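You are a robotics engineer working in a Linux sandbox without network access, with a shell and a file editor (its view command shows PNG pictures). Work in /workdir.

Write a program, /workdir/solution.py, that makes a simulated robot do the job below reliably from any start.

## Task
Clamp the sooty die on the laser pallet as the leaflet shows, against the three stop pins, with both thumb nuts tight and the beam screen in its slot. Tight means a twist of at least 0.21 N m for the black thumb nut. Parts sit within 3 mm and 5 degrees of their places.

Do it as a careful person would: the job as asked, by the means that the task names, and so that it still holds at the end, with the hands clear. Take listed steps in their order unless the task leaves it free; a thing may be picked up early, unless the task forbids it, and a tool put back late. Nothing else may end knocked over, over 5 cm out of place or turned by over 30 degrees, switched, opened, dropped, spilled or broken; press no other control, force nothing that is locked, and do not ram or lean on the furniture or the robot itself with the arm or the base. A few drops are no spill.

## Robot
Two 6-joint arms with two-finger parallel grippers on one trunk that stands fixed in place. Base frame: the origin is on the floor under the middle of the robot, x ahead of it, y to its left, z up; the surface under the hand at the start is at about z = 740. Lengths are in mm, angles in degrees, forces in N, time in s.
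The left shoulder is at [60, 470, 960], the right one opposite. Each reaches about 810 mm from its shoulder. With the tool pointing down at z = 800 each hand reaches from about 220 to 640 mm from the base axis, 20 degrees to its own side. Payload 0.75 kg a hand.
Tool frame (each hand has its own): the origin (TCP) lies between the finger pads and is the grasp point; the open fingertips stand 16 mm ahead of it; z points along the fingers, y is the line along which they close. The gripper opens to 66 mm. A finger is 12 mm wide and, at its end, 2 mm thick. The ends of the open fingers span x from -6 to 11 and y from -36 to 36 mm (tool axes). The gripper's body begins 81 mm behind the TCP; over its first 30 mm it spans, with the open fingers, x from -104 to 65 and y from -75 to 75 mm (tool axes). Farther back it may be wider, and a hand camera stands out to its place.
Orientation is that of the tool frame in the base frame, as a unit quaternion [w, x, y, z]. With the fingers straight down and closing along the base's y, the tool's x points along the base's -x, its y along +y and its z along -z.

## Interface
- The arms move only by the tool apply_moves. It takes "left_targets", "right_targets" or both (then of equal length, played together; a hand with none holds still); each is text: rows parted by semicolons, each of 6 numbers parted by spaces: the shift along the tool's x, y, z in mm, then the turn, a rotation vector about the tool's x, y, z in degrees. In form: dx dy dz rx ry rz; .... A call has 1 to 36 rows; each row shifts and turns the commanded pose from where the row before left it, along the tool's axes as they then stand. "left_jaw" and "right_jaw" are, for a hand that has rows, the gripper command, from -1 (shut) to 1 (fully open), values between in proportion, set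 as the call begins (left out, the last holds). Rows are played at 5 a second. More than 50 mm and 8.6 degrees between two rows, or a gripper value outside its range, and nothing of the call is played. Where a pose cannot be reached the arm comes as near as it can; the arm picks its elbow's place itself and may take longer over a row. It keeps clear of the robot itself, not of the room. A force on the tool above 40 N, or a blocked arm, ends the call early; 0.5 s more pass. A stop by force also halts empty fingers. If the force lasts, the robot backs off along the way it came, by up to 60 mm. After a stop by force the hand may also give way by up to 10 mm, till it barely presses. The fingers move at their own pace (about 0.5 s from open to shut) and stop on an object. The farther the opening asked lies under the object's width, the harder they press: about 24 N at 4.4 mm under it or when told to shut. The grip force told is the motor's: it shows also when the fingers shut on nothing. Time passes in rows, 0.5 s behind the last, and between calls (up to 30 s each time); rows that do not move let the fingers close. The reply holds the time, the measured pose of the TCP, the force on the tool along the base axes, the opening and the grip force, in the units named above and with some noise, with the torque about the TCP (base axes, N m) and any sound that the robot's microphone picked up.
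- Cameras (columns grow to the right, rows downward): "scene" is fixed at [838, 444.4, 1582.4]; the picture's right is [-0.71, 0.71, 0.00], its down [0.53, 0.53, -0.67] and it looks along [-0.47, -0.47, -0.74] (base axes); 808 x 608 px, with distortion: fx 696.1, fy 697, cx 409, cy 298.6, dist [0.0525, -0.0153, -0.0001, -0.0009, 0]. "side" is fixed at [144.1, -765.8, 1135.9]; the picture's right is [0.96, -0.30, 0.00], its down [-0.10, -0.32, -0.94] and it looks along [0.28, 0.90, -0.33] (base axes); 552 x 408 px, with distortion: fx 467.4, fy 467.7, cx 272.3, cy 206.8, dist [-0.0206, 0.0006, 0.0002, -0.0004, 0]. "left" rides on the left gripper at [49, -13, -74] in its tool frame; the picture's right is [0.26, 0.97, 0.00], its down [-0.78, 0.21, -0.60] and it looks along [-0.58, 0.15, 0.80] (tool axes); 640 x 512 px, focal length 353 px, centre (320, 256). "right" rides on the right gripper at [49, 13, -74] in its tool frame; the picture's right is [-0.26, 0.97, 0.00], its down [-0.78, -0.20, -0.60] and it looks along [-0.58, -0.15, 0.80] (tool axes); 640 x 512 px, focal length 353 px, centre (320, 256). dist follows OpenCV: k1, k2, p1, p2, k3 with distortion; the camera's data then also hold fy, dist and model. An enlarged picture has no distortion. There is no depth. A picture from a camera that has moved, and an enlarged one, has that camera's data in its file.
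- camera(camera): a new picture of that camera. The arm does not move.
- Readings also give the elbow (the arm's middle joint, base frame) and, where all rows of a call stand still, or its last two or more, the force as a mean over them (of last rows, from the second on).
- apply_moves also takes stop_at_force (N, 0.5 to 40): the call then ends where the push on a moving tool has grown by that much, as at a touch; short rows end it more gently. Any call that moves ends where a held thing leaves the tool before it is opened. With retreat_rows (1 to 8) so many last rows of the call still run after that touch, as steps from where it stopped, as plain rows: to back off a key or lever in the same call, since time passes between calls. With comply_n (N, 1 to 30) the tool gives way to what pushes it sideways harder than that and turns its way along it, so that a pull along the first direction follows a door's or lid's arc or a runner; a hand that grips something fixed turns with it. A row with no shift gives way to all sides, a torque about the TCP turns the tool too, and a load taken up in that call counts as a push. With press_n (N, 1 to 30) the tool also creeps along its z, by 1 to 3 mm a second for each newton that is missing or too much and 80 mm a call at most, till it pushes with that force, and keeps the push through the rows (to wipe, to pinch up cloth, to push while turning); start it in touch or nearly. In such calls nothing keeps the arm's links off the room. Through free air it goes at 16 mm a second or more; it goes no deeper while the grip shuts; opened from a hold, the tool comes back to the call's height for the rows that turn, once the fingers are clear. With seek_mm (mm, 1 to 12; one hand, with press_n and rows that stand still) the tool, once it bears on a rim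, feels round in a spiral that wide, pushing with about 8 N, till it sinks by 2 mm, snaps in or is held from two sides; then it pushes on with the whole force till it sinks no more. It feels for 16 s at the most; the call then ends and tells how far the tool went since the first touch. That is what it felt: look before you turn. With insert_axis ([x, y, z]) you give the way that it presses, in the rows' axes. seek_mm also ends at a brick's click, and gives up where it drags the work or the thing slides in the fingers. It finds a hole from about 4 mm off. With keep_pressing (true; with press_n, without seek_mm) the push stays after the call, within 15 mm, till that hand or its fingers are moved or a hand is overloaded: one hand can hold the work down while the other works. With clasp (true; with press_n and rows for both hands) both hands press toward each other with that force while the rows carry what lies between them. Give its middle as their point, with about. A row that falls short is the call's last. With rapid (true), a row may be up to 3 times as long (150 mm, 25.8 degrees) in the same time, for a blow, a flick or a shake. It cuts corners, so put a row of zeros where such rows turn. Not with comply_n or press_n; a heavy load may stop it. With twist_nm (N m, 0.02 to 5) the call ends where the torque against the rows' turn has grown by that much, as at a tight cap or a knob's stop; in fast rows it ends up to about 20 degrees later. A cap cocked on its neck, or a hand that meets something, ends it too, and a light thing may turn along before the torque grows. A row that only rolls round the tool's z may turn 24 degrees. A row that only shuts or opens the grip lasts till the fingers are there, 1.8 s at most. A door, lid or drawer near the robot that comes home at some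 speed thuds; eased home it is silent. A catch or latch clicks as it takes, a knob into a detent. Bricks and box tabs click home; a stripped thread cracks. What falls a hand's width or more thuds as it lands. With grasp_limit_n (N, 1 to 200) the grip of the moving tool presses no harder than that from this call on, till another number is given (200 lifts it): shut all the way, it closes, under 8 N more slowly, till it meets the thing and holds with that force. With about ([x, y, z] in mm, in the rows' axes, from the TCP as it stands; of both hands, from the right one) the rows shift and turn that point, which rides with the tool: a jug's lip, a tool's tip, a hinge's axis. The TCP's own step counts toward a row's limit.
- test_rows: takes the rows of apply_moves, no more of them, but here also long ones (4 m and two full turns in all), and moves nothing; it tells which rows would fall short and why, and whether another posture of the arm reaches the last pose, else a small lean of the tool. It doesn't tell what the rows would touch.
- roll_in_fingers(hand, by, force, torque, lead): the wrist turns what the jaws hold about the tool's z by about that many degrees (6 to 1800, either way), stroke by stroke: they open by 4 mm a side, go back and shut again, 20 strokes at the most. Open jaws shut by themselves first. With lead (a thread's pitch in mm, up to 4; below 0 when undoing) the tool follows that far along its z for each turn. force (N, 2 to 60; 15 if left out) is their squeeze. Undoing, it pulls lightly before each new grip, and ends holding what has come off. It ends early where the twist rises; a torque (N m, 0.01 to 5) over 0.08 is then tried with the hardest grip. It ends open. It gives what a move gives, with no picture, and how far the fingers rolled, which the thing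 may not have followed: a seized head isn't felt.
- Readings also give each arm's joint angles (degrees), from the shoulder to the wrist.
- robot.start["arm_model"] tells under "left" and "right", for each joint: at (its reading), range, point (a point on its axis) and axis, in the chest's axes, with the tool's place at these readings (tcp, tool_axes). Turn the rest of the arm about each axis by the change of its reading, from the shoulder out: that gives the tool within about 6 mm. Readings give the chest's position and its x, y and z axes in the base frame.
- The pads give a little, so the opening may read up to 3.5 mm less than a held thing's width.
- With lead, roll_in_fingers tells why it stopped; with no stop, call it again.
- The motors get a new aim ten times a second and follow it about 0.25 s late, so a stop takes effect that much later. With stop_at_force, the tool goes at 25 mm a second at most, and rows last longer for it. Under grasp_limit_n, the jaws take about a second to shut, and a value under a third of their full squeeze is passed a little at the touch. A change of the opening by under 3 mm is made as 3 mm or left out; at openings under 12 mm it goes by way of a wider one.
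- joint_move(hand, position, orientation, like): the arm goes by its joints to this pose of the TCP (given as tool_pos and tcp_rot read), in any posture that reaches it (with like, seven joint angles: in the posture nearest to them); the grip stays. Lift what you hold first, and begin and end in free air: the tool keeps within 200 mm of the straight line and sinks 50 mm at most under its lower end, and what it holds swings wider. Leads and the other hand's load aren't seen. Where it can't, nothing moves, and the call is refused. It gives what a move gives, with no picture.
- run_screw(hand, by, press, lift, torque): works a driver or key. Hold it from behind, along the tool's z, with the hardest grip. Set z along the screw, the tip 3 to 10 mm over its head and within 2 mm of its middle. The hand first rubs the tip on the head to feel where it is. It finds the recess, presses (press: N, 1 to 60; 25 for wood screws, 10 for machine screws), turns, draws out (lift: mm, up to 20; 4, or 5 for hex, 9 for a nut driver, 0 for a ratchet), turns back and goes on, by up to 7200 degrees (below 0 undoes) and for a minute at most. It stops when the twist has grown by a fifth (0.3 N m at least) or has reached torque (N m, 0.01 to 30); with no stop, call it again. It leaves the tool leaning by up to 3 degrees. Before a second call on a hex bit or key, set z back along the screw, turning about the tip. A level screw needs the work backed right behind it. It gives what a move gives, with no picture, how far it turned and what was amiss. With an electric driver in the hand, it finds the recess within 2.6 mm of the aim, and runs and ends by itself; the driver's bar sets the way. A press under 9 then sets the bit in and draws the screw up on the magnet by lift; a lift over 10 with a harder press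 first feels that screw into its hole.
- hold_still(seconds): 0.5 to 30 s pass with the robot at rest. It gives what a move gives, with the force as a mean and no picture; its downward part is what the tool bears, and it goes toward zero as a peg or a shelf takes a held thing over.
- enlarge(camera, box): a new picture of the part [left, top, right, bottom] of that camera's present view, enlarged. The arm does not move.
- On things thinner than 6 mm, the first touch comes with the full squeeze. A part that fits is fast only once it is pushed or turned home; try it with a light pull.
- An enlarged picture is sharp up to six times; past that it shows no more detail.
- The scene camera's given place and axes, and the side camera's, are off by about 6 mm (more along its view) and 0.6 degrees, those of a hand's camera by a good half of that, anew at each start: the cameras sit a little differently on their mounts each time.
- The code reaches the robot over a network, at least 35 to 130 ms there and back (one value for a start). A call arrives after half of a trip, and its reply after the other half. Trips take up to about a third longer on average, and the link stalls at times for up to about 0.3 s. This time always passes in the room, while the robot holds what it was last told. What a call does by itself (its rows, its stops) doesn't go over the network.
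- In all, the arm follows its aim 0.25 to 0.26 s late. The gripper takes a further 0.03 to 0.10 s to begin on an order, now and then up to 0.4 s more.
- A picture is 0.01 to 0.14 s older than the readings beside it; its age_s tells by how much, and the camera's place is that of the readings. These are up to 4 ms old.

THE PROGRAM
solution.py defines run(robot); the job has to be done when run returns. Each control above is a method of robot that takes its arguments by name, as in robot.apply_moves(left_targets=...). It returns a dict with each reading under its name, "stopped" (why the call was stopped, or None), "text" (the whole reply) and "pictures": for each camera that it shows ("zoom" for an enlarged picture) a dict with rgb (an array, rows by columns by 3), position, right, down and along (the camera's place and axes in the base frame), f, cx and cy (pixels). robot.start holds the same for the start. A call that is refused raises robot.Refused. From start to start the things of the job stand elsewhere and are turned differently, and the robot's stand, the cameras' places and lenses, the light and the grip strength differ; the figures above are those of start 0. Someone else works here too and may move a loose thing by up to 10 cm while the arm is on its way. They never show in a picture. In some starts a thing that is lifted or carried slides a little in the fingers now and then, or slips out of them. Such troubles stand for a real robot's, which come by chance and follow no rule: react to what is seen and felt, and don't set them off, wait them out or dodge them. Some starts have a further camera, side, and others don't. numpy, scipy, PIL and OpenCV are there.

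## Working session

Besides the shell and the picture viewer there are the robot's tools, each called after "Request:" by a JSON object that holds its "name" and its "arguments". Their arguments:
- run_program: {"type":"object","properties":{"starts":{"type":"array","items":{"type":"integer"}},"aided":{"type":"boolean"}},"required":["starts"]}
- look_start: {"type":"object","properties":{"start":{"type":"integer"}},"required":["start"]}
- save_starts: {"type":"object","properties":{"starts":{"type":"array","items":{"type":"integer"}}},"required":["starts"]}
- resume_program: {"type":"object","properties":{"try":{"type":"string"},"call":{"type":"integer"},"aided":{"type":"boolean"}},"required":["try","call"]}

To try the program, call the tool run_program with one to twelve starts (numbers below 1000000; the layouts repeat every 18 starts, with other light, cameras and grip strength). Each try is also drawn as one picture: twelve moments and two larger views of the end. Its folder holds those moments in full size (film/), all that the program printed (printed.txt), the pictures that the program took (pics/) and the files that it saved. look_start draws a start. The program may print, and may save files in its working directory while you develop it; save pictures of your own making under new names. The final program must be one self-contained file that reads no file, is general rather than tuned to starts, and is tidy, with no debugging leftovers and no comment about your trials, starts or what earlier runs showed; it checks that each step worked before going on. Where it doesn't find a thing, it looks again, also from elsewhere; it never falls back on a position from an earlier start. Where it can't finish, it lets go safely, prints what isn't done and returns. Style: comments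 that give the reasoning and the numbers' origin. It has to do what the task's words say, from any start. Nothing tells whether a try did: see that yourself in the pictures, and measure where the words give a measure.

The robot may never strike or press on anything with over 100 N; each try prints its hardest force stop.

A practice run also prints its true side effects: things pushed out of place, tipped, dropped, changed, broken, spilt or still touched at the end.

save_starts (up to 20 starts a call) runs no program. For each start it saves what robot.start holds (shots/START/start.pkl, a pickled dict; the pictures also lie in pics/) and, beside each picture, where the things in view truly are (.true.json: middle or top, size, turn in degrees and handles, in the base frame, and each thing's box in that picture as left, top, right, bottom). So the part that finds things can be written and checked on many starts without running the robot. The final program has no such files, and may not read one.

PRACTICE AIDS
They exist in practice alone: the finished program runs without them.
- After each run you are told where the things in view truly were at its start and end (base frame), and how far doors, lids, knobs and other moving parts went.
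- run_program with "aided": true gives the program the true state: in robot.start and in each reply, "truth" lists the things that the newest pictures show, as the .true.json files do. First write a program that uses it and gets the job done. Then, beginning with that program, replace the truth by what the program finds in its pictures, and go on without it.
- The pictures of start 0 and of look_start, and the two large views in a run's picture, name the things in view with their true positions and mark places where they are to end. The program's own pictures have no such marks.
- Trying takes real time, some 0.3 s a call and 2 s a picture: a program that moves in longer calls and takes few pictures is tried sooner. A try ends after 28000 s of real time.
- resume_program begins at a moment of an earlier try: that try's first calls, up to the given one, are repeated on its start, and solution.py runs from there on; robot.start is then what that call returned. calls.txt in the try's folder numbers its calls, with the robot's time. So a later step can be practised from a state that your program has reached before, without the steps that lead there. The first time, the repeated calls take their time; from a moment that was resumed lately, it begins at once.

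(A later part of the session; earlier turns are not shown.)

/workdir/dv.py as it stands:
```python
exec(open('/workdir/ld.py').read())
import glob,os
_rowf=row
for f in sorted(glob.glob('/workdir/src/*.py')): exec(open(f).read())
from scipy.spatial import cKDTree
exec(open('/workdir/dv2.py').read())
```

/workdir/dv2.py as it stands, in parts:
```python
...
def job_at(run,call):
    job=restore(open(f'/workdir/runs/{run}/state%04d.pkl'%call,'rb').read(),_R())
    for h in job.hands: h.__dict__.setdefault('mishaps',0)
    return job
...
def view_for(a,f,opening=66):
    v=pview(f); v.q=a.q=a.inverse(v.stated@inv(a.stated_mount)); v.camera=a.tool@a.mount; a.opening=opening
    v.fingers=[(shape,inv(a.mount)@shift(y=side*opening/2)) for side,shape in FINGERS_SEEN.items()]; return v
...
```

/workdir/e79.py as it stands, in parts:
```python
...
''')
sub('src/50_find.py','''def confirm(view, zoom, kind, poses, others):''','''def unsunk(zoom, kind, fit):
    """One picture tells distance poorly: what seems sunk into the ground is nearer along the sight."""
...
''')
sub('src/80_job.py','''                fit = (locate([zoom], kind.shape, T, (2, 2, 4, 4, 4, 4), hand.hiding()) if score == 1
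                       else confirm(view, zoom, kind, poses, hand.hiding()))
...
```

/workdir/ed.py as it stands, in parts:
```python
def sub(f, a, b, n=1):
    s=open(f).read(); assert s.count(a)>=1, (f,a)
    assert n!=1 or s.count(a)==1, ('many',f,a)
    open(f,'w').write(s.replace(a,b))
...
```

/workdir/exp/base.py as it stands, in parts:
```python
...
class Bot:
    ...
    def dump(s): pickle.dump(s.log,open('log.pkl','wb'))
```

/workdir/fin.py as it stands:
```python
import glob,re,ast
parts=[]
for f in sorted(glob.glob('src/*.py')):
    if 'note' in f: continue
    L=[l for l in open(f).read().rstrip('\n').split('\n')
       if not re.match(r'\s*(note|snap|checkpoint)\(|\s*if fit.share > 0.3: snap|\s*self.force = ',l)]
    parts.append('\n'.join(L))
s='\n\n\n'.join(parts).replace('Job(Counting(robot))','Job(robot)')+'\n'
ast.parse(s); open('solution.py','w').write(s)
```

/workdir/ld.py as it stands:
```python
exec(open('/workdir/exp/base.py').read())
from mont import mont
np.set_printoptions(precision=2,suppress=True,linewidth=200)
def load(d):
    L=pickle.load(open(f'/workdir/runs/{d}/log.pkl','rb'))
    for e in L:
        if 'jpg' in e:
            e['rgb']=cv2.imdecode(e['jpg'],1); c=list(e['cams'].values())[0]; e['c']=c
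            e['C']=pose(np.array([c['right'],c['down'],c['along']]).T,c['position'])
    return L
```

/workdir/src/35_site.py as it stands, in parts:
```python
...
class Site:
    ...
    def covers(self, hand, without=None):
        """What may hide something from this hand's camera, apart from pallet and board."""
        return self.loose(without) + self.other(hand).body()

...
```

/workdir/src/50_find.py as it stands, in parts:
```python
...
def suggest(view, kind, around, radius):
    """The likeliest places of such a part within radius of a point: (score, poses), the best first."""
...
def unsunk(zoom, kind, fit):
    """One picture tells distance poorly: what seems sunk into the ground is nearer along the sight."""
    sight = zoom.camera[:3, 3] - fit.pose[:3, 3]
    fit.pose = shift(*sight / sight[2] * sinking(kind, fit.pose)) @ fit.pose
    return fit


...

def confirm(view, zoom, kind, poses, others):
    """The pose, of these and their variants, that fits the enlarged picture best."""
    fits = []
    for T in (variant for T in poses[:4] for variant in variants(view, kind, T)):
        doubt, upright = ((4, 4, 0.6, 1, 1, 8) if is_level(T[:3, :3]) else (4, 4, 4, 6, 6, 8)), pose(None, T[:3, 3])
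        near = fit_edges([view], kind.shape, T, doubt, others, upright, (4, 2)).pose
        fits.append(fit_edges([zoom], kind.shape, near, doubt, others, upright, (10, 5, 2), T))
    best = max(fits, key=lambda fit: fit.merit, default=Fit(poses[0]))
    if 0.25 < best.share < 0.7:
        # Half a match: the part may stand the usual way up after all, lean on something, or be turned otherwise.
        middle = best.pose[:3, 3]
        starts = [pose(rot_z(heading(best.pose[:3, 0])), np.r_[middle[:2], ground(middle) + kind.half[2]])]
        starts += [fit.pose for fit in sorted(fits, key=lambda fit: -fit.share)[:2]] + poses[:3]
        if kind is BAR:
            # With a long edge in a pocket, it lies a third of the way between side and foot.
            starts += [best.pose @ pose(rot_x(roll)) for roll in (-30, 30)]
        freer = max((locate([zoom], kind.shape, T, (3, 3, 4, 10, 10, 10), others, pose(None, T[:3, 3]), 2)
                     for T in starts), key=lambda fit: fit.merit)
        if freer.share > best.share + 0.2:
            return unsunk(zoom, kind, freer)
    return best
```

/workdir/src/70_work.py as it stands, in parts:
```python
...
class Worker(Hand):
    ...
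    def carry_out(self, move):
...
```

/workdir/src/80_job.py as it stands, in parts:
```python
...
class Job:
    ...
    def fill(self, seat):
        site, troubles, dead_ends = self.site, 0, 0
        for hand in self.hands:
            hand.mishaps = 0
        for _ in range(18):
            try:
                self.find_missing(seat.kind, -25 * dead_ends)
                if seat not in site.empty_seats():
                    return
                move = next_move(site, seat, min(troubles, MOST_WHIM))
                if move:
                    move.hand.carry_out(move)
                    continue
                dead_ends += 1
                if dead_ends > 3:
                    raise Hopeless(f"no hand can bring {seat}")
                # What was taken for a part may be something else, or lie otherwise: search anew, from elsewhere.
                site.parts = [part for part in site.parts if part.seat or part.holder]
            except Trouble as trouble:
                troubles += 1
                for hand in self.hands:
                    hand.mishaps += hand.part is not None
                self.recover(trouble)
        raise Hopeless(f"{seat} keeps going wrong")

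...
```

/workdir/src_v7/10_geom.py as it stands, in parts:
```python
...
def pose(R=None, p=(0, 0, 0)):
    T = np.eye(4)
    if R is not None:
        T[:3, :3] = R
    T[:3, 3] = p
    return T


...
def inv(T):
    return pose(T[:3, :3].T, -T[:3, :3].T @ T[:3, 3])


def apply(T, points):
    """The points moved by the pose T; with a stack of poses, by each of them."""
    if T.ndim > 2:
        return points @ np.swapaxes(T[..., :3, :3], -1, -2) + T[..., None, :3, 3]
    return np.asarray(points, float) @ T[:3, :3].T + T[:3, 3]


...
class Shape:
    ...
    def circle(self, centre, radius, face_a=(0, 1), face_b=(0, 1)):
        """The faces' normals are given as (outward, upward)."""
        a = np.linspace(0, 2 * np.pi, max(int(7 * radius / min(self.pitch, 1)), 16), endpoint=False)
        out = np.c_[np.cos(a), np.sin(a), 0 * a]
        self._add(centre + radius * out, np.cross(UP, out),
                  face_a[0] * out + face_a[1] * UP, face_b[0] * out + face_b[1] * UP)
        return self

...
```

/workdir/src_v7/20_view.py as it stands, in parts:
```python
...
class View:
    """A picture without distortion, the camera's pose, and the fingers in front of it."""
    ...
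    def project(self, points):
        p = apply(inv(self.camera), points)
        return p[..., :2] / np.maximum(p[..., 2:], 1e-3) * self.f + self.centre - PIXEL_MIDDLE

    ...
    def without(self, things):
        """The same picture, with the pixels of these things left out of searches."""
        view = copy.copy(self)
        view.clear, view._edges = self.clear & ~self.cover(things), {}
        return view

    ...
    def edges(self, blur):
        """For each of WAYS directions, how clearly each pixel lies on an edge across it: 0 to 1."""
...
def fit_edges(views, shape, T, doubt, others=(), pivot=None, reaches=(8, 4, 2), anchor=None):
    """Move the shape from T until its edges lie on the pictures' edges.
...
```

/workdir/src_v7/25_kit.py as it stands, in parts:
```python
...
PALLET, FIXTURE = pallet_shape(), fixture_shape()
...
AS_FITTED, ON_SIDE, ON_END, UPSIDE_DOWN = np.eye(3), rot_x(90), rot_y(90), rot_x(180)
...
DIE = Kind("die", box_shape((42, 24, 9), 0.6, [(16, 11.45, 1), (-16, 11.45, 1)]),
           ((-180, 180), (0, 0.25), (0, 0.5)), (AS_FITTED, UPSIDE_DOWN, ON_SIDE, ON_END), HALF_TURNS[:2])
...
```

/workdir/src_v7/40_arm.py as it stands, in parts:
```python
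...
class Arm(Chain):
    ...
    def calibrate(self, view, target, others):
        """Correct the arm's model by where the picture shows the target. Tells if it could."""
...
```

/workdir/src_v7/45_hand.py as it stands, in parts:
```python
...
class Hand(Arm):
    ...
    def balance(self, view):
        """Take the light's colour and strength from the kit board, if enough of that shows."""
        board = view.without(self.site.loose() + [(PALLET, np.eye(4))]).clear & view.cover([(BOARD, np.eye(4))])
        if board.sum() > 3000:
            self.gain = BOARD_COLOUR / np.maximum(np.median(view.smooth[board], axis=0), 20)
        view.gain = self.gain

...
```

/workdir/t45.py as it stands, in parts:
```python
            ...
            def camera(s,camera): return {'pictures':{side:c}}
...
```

```bash
cd /workdir && cat > t81.py <<'EOF'
exec(open('dv.py').read())
D=pickle.load(open('dies.pkl','rb'))
run='025_start123'
job=job_at(run,141); site=job.site; h=job.hands[0]
w,f=[f'runs/{run}/pics/'+x for x in ('421_left','434_zoom')]
v=view_for(h,w); h.calibrate(v,FIXTURE,site.covers(h)); h.balance(v); z=view_for(h,f); z.camera=v.camera@inv(v.stated)@z.stated
poses=suggest(v.without([]),DIE,np.array([-47.8,-216.1,-11.]),60)[0][1]
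D.append((run,z,v,poses,confirm(v,z,DIE,poses,[]).pose))
pickle.dump(D,open('dies2.pkl','wb'))
blank=Shape(0.8)
for x in (-35,35,0):
    for y in (-16,16): blank.circle(np.array([x,y,9.]),4.5)
O=[(FIXTURE,np.eye(4))]
for run,z,v,poses,T in D:
    U=T if T[2,2]<0 else T@pose(UPSIDE_DOWN)
    b=fit_edges([z],DIE.shape,U,(4,4,.6,1,1,8),O,pose(None,U[:3,3]),(10,5,2))
    t=fit_edges([z],DIE.shape,b.pose@pose(UPSIDE_DOWN),[0.02]*6,O,reaches=(2,))
    n=fit_edges([z],blank,b.pose@pose(UPSIDE_DOWN),[0.02]*6,O,reaches=(2,))
    print(run,'%.2f %d  -> %.2f %d   ratio %.2f   of hollows %.2f   blank %.2f'%(b.share,b.count,t.share,t.count,t.count/b.count,(t.count-b.count)/(t.count/t.share-b.count/b.share),n.share))
EOF
python t81.py
```

```text
020_start42 0.98 356  -> 0.78 508   ratio 1.43   of hollows 0.52   blank 0.00
020_start47 1.00 414  -> 0.79 486   ratio 1.17   of hollows 0.36   blank 0.00
020_start49 1.00 346  -> 0.79 510   ratio 1.47   of hollows 0.54   blank 0.00
020_start50 1.00 452  -> 0.76 491   ratio 1.09   of hollows 0.20   blank 0.00
020_start51 1.00 349  -> 0.80 480   ratio 1.38   of hollows 0.52   blank 0.00
020_start52 0.99 345  -> 0.72 393   ratio 1.14   of hollows 0.24   blank 0.00
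020_start53 0.94 320  -> 0.72 382   ratio 1.19   of hollows 0.32   blank 0.00
020_start55 0.96 318  -> 0.74 392   ratio 1.23   of hollows 0.38   blank 0.00
020_start56 0.96 349  -> 0.71 394   ratio 1.13   of hollows 0.23   blank 0.00
020_start57 1.00 345  -> 0.78 505   ratio 1.46   of hollows 0.53   blank 0.00
020_start59 0.99 345  -> 0.69 444   ratio 1.29   of hollows 0.33   blank 0.00
020_start64 0.87 304  -> 0.72 391   ratio 1.29   of hollows 0.44   blank 0.00
021_start54 0.96 349  -> 0.75 418   ratio 1.20   of hollows 0.36   blank 0.00
021_start56 0.96 349  -> 0.71 395   ratio 1.13   of hollows 0.24   blank 0.00
021_start58 1.00 346  -> 0.74 403   ratio 1.16   of hollows 0.29   blank 0.00
021_start60 0.99 451  -> 0.85 559   ratio 1.24   of hollows 0.54   blank 0.00
021_start61 1.00 347  -> 0.75 422   ratio 1.22   of hollows 0.35   blank 0.00
021_start62 0.95 338  -> 0.79 421   ratio 1.25   of hollows 0.46   blank 0.00
021_start63 1.00 423  -> 0.84 524   ratio 1.24   of hollows 0.51   blank 0.00
021_start65 1.00 407  -> 0.78 476   ratio 1.17   of hollows 0.34   blank 0.00
021_start66 0.99 438  -> 0.77 499   ratio 1.14   of hollows 0.29   blank 0.00
021_start71 0.95 315  -> 0.72 376   ratio 1.19   of hollows 0.32   blank 0.00
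021_start74 0.96 351  -> 0.71 396   ratio 1.13   of hollows 0.23   blank 0.00
021_start82 0.88 306  -> 0.73 398   ratio 1.30   of hollows 0.47   blank 0.00
025_start123 0.98 291  -> 0.79 377   ratio 1.30   of hollows 0.47   blank 0.00
```

```bash
cd /workdir && grep -n "\.spread" src/*.py; cat > e80.py <<'EOF'
from ed import *
sub('src/50_find.py','''            return unsunk(zoom, kind, freer)
    return best
''','''            best = unsunk(zoom, kind, freer)
    if kind is DIE and best.pose[2, 2] < -0.9:
        # Its hollows' rims are so faint that most of their 200 points may miss. A blank back has no edges at all.
        turned = fit_edges([zoom], kind.shape, best.pose @ pose(UPSIDE_DOWN), [0.02] * 6, others, reaches=(2,))
        return turned if turned.count > best.count + 15 else best
    return best
''')
sub('src/80_job.py','''        site, troubles, dead_ends = self.site, 0, 0
''','''        site, troubles, dead_ends, clearings = self.site, 0, 0, 0
''')
sub('src/80_job.py','''                if move:
                    move.hand.carry_out(move)
                    continue
                dead_ends += 1
''','''                # Once two things have been cleared away to no avail, it is not room that is lacking.
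                clearings = clearings + 1 if move and move.part.kind is not seat.kind else 0
                if move and (clearings <= 2 or move.part.holder):
                    move.hand.carry_out(move)
                    continue
                dead_ends, clearings = dead_ends + 1, 0
''')
EOF
python e80.py; cat > t82.py <<'EOF'
exec(open('dv.py').read())
O=[(FIXTURE,np.eye(4))]
for run,z,v,poses,T in pickle.load(open('dies2.pkl','rb')):
    f=confirm(v,z,DIE,poses,O); print(run,'%.2f %d'%(f.share,f.count),f.pose[2,2].round(),f.pose[:3,3])
# the same pictures with the hollows painted over must give "upside down"
for run,z,v,poses,T in pickle.load(open('dies2.pkl','rb'))[::3]:
    U=T if T[2,2]>0 else T@pose(UPSIDE_DOWN)
    out=[]
    for w in (z,v):
        m=np.zeros(w.rgb.shape[:2],np.uint8); a=np.linspace(0,6.3,40)
        for x in (16,-16): cv2.fillPoly(m,[w.project(apply(U,np.c_[x+14*np.cos(a),14*np.sin(a),9+0*a])).round().astype(np.int32)],255)
        rgb=cv2.inpaint(np.ascontiguousarray(w.rgb),m,5,cv2.INPAINT_TELEA)
        rgb=np.where(m[...,None]>0,np.clip(rgb+np.random.normal(0,2.5,rgb.shape),0,255),rgb).astype(np.uint8)
        n=View(dict(rgb=rgb,f=w.f,cx=w.centre[0],cy=w.centre[1],right=[1,0,0],down=[0,1,0],along=[0,0,1],position=[0,0,0]),w.camera); n.fingers=w.fingers; out.append(n)
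    f=confirm(out[1],out[0],DIE,poses,O); print('blank',run,'%.2f %d'%(f.share,f.count),f.pose[2,2].round())
EOF
python t82.py
```

```text
src/20_view.py:168:        self.spread = np.eye(6) * 1e4 if spread is None else spread
src/30_chain.py:27:        self.spread = np.diag(self.DOUBT ** 2)
src/30_chain.py:102:        self.spread = self.spread * np.outer(keep, keep) + np.diag((1 - keep ** 2) * self.DOUBT ** 2)
src/30_chain.py:105:        return np.sqrt(np.diag(J @ self.spread @ J.T))
src/30_chain.py:111:        self.spread[6:12, 6:12] += np.outer(turn, turn) + np.diag([mm ** 2] * 2 + [0] * 4)
src/30_chain.py:120:            gain = self.spread @ J.T @ np.linalg.inv(J @ self.spread @ J.T + spread)
src/30_chain.py:123:        self.state, self.spread = state, self.spread - gain @ J @ self.spread
src/40_arm.py:190:            self.learn(inv(fit.pose) @ T, fit.spread)
020_start42 0.79 442 1.0 [   1.01 -293.29  -10.77]
020_start47 0.82 505 1.0 [ -39.3  -304.6   -10.36]
020_start49 0.83 453 1.0 [ -30.12 -228.19  -10.73]
020_start50 0.75 488 1.0 [ -30.27 -228.09  -10.71]
020_start51 0.86 470 1.0 [ -47.71 -216.1   -11.01]
020_start52 0.80 434 1.0 [ -30.03 -228.3   -11.02]
020_start53 0.83 442 1.0 [  -9.69 -183.22  -11.14]
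020_start55 0.82 431 1.0 [ -27.22 -180.05  -11.94]
020_start56 0.79 439 1.0 [ -34.15 -249.57  -11.69]
020_start57 0.84 455 1.0 [ -30.51 -228.36  -10.81]
020_start59 0.78 424 1.0 [ -30.5  -228.38  -10.84]
020_start64 0.80 439 1.0 [ -56.15 -180.02  -10.67]
021_start54 0.83 460 1.0 [ -24.48 -183.92  -11.54]
021_start56 0.78 435 1.0 [ -34.13 -249.6   -11.78]
021_start58 0.82 447 1.0 [ -29.81 -228.3   -11.28]
021_start60 0.91 515 1.0 [   0.78 -293.61  -10.55]
021_start61 0.79 514 1.0 [ -29.01 -227.71  -12.13]
021_start62 0.90 485 1.0 [ -29.33 -229.06  -11.84]
021_start63 0.87 545 1.0 [ -32.07 -304.55  -10.34]
021_start65 0.80 490 1.0 [ -39.33 -304.6   -10.29]
021_start66 0.82 414 1.0 [ -28.07 -279.14  -10.55]
021_start71 0.88 462 1.0 [  -9.57 -183.27  -11.39]
021_start74 0.83 465 1.0 [ -34.36 -249.69  -11.69]
021_start82 0.82 448 1.0 [ -56.12 -180.53  -10.64]
025_start123 0.82 396 1.0 [ -48.02 -215.66  -11.02]
blank 020_start42 0.68 447 1.0
blank 020_start50 1.00 439 -1.0
blank 020_start53 0.94 321 -1.0
blank 020_start57 0.69 449 1.0
blank 021_start54 0.96 350 -1.0
blank 021_start60 0.69 451 1.0
blank 021_start63 0.99 422 -1.0
blank 021_start71 0.95 317 -1.0
blank 025_start123 0.97 290 -1.0
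```

```bash
cd /workdir && cat > e81.py <<'EOF'
from ed import *
sub('src/50_find.py','''    if kind is DIE and best.pose[2, 2] < -0.9:
        # Its hollows' rims are so faint that most of their 200 points may miss. A blank back has no edges at all.
        turned = fit_edges([zoom], kind.shape, best.pose @ pose(UPSIDE_DOWN), [0.02] * 6, others, reaches=(2,))
        return turned if turned.count > best.count + 15 else best
    return best
''','''    return die_face(zoom, best.pose, others) if kind is DIE and abs(best.pose[2, 2]) > 0.9 else best
''')
sub('src/50_find.py','''def confirm(view, zoom, kind, poses, others):''','''def die_face(zoom, T, others):
    """The fit of a die that lies flat at T: with its hollows up, unless the picture shows its blank back."""
    both = sorted((T, T @ pose(UPSIDE_DOWN)), key=lambda A: A[2, 2])
    back, face = (fit_edges([zoom], DIE.shape, A, [0.02] * 6, others, reaches=(2,)) for A in both)
    # The rims are so faint that only 40 of their 200 points may lie on edges. On the back, none do.
    return back if face.count < back.count + 15 and face.share < back.share - 0.15 else face


def confirm(view, zoom, kind, poses, others):''')
EOF
python e81.py; python t82.py; sed -n '/^def unsunk/,$p' src/50_find.py
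```

```text
020_start42 0.79 515 1.0 [   1.03 -293.3   -10.76]
020_start47 0.81 500 1.0 [ -39.3  -304.6   -10.36]
020_start49 0.77 501 1.0 [ -30.1  -228.19  -10.71]
020_start50 0.75 488 1.0 [ -30.27 -228.09  -10.71]
020_start51 0.79 460 1.0 [ -47.7  -216.1   -11.01]
020_start52 0.81 440 1.0 [ -30.03 -228.3   -11.02]
020_start53 0.84 445 1.0 [  -9.69 -183.22  -11.14]
020_start55 0.82 431 1.0 [ -27.22 -180.05  -11.94]
020_start56 0.79 439 1.0 [ -34.15 -249.57  -11.69]
020_start57 0.76 495 1.0 [ -30.49 -228.36  -10.8 ]
020_start59 0.64 416 1.0 [ -30.48 -228.38  -10.83]
020_start64 0.69 449 1.0 [ -56.13 -180.02  -10.66]
021_start54 0.81 451 1.0 [ -24.48 -183.92  -11.54]
021_start56 0.78 433 1.0 [ -34.13 -249.6   -11.78]
021_start58 0.81 439 1.0 [ -29.81 -228.3   -11.28]
021_start60 0.90 587 1.0 [   0.79 -293.62  -10.55]
021_start61 0.78 421 1.0 [ -29.02 -227.71  -12.14]
021_start62 0.90 484 1.0 [ -29.33 -229.06  -11.84]
021_start63 0.86 537 1.0 [ -32.07 -304.55  -10.34]
021_start65 0.80 490 1.0 [ -39.33 -304.6   -10.29]
021_start66 0.76 457 1.0 [ -28.06 -279.14  -10.55]
021_start71 0.88 463 1.0 [  -9.57 -183.27  -11.4 ]
021_start74 0.80 448 1.0 [ -34.35 -249.69  -11.68]
021_start82 0.72 469 1.0 [ -56.1  -180.53  -10.63]
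025_start123 0.81 387 1.0 [ -48.02 -215.66  -11.02]
blank 020_start42 0.98 448 -1.0
blank 020_start50 1.00 451 -1.0
blank 020_start53 0.94 321 -1.0
blank 020_start57 0.99 448 -1.0
blank 021_start54 0.96 350 -1.0
blank 021_start60 0.99 451 -1.0
blank 021_start63 1.00 423 -1.0
blank 021_start71 0.95 317 -1.0
blank 025_start123 0.97 289 -1.0
def unsunk(zoom, kind, fit):
    """One picture tells distance poorly: what seems sunk into the ground is nearer along the sight."""
    sight = zoom.camera[:3, 3] - fit.pose[:3, 3]
    fit.pose = shift(*sight / sight[2] * sinking(kind, fit.pose)) @ fit.pose
    return fit


def in_seat(zoom, kind, T, others):
    """The fit of a part in or near its seat at T. Half a match won't do: it may lie there quite otherwise."""
    fit = locate([zoom], kind.shape, T, (2, 2, 4, 4, 4, 4), others)
    return unsunk(zoom, kind, fit) if fit.share > kind.shape.least_share + 0.15 else Fit(T)


def die_face(zoom, T, others):
    """The fit of a die that lies flat at T: with its hollows up, unless the picture shows its blank back."""
    both = sorted((T, T @ pose(UPSIDE_DOWN)), key=lambda A: A[2, 2])
    back, face = (fit_edges([zoom], DIE.shape, A, [0.02] * 6, others, reaches=(2,)) for A in both)
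    # The rims are so faint that only 40 of their 200 points may lie on edges. On the back, none do.
    return back if face.count < back.count + 15 and face.share < back.share - 0.15 else face


def confirm(view, zoom, kind, poses, others):
    """The pose, of these and their variants, that fits the enlarged picture best."""
    fits = []
    for T in (variant for T in poses[:4] for variant in variants(view, kind, T)):
        doubt, upright = ((4, 4, 0.6, 1, 1, 8) if is_level(T[:3, :3]) else (4, 4, 4, 6, 6, 8)), pose(None, T[:3, 3])
        near = fit_edges([view], kind.shape, T, doubt, others, upright, (4, 2)).pose
        fits.append(fit_edges([zoom], kind.shape, near, doubt, others, upright, (10, 5, 2), T))
    best = max(fits, key=lambda fit: fit.merit, default=Fit(poses[0]))
    if 0.25 < best.share < 0.7:
        # Half a match: the part may stand the usual way up after all, lean on something, or be turned otherwise.
        middle = best.pose[:3, 3]
        starts = [pose(rot_z(heading(best.pose[:3, 0])), np.r_[middle[:2], ground(middle) + kind.half[2]])]
        starts += [fit.pose for fit in sorted(fits, key=lambda fit: -fit.share)[:2]] + poses[:3]
        if kind is BAR:
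            # With a long edge in a pocket, it lies a third of the way between side and foot.
            starts += [best.pose @ pose(rot_x(roll)) for roll in (-30, 30)]
        freer = max((locate([zoom], kind.shape, T, (3, 3, 4, 10, 10, 10), others, pose(None, T[:3, 3]), 2)
                     for T in starts), key=lambda fit: fit.merit)
        if freer.share > best.share + 0.2:
            best = unsunk(zoom, kind, freer)
    return die_face(zoom, best.pose, others) if kind is DIE and abs(best.pose[2, 2]) > 0.9 else best
```

```bash
cd /workdir && cat > e82.py <<'EOF'
from ed import *
sub('src/50_find.py','''def die_face(zoom, T, others):
    """The fit of a die that lies flat at T: with its hollows up, unless the picture shows its blank back."""
    both = sorted((T, T @ pose(UPSIDE_DOWN)), key=lambda A: A[2, 2])
    back, face = (fit_edges([zoom], DIE.shape, A, [0.02] * 6, others, reaches=(2,)) for A in both)
    # The rims are so faint that only 40 of their 200 points may lie on edges. On the back, none do.
    return back if face.count < back.count + 15 and face.share < back.share - 0.15 else face
''','''def right_way_up(zoom, fit, others):
    """The fit of a die that lies flat, with its hollows up unless the picture shows its blank back."""
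    both = sorted((fit.pose, fit.pose @ pose(UPSIDE_DOWN)), key=lambda T: T[2, 2])
    back, face = (fit_edges([zoom], DIE.shape, T, [0.02] * 6, others, reaches=(2,)) for T in both)
    # The hollows' rims are so faint that only 40 of their 200 points may lie on edges. On the back, none do.
    shown = back if face.count < back.count + 15 and face.share < back.share - 0.15 else face
    return fit if shown.pose[2, 2] * fit.pose[2, 2] > 0 else shown
''')
sub('src/50_find.py','return die_face(zoom, best.pose, others) if','return right_way_up(zoom, best, others) if')
EOF
python e82.py; python t82.py | awk '{print $1,$2,$3,$4,$5}' | tr '\n' ';'; echo; python fin.py && python lint.py | grep -v "in top"; wc -l solution.py; grep -nE "note\(|snap\(|checkpoint|Counting|pickle|open\(" solution.py
```

```text
020_start42 0.79 442 1.0 [;020_start47 0.82 505 1.0 [;020_start49 0.83 453 1.0 [;020_start50 0.75 488 1.0 [;020_start51 0.86 470 1.0 [;020_start52 0.80 434 1.0 [;020_start53 0.83 442 1.0 [;020_start55 0.82 431 1.0 [;020_start56 0.79 439 1.0 [;020_start57 0.84 455 1.0 [;020_start59 0.78 424 1.0 [;020_start64 0.80 439 1.0 [;021_start54 0.83 460 1.0 [;021_start56 0.78 435 1.0 [;021_start58 0.82 447 1.0 [;021_start60 0.91 515 1.0 [;021_start61 0.79 514 1.0 [;021_start62 0.90 485 1.0 [;021_start63 0.87 545 1.0 [;021_start65 0.80 490 1.0 [;021_start66 0.82 414 1.0 [;021_start71 0.88 462 1.0 [;021_start74 0.83 465 1.0 [;021_start82 0.82 448 1.0 [;025_start123 0.82 396 1.0 [;blank 020_start42 0.98 356 -1.0;blank 020_start50 1.00 439 -1.0;blank 020_start53 0.94 321 -1.0;blank 020_start57 1.00 345 -1.0;blank 021_start54 0.96 350 -1.0;blank 021_start60 1.00 408 -1.0;blank 021_start63 0.99 422 -1.0;blank 021_start71 0.95 317 -1.0;blank 025_start123 0.97 290 -1.0;
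attrs? ['Refused', 'apply_moves', 'cached_property', 'default_rng', 'discard', 'enlarge', 'equations', 'joint_move', 'normal', 'simplices', 'uniform']
unused ['__str__', 'run']
long []
2341 solution.py
```

```bash
cd /workdir && cp solution.py final_v8.py && rm -rf src_v8 && cp -r src src_v8 && md5sum solution.py
```

```text
a2eecec6e82bf21650edd0a105f33761  solution.py
```

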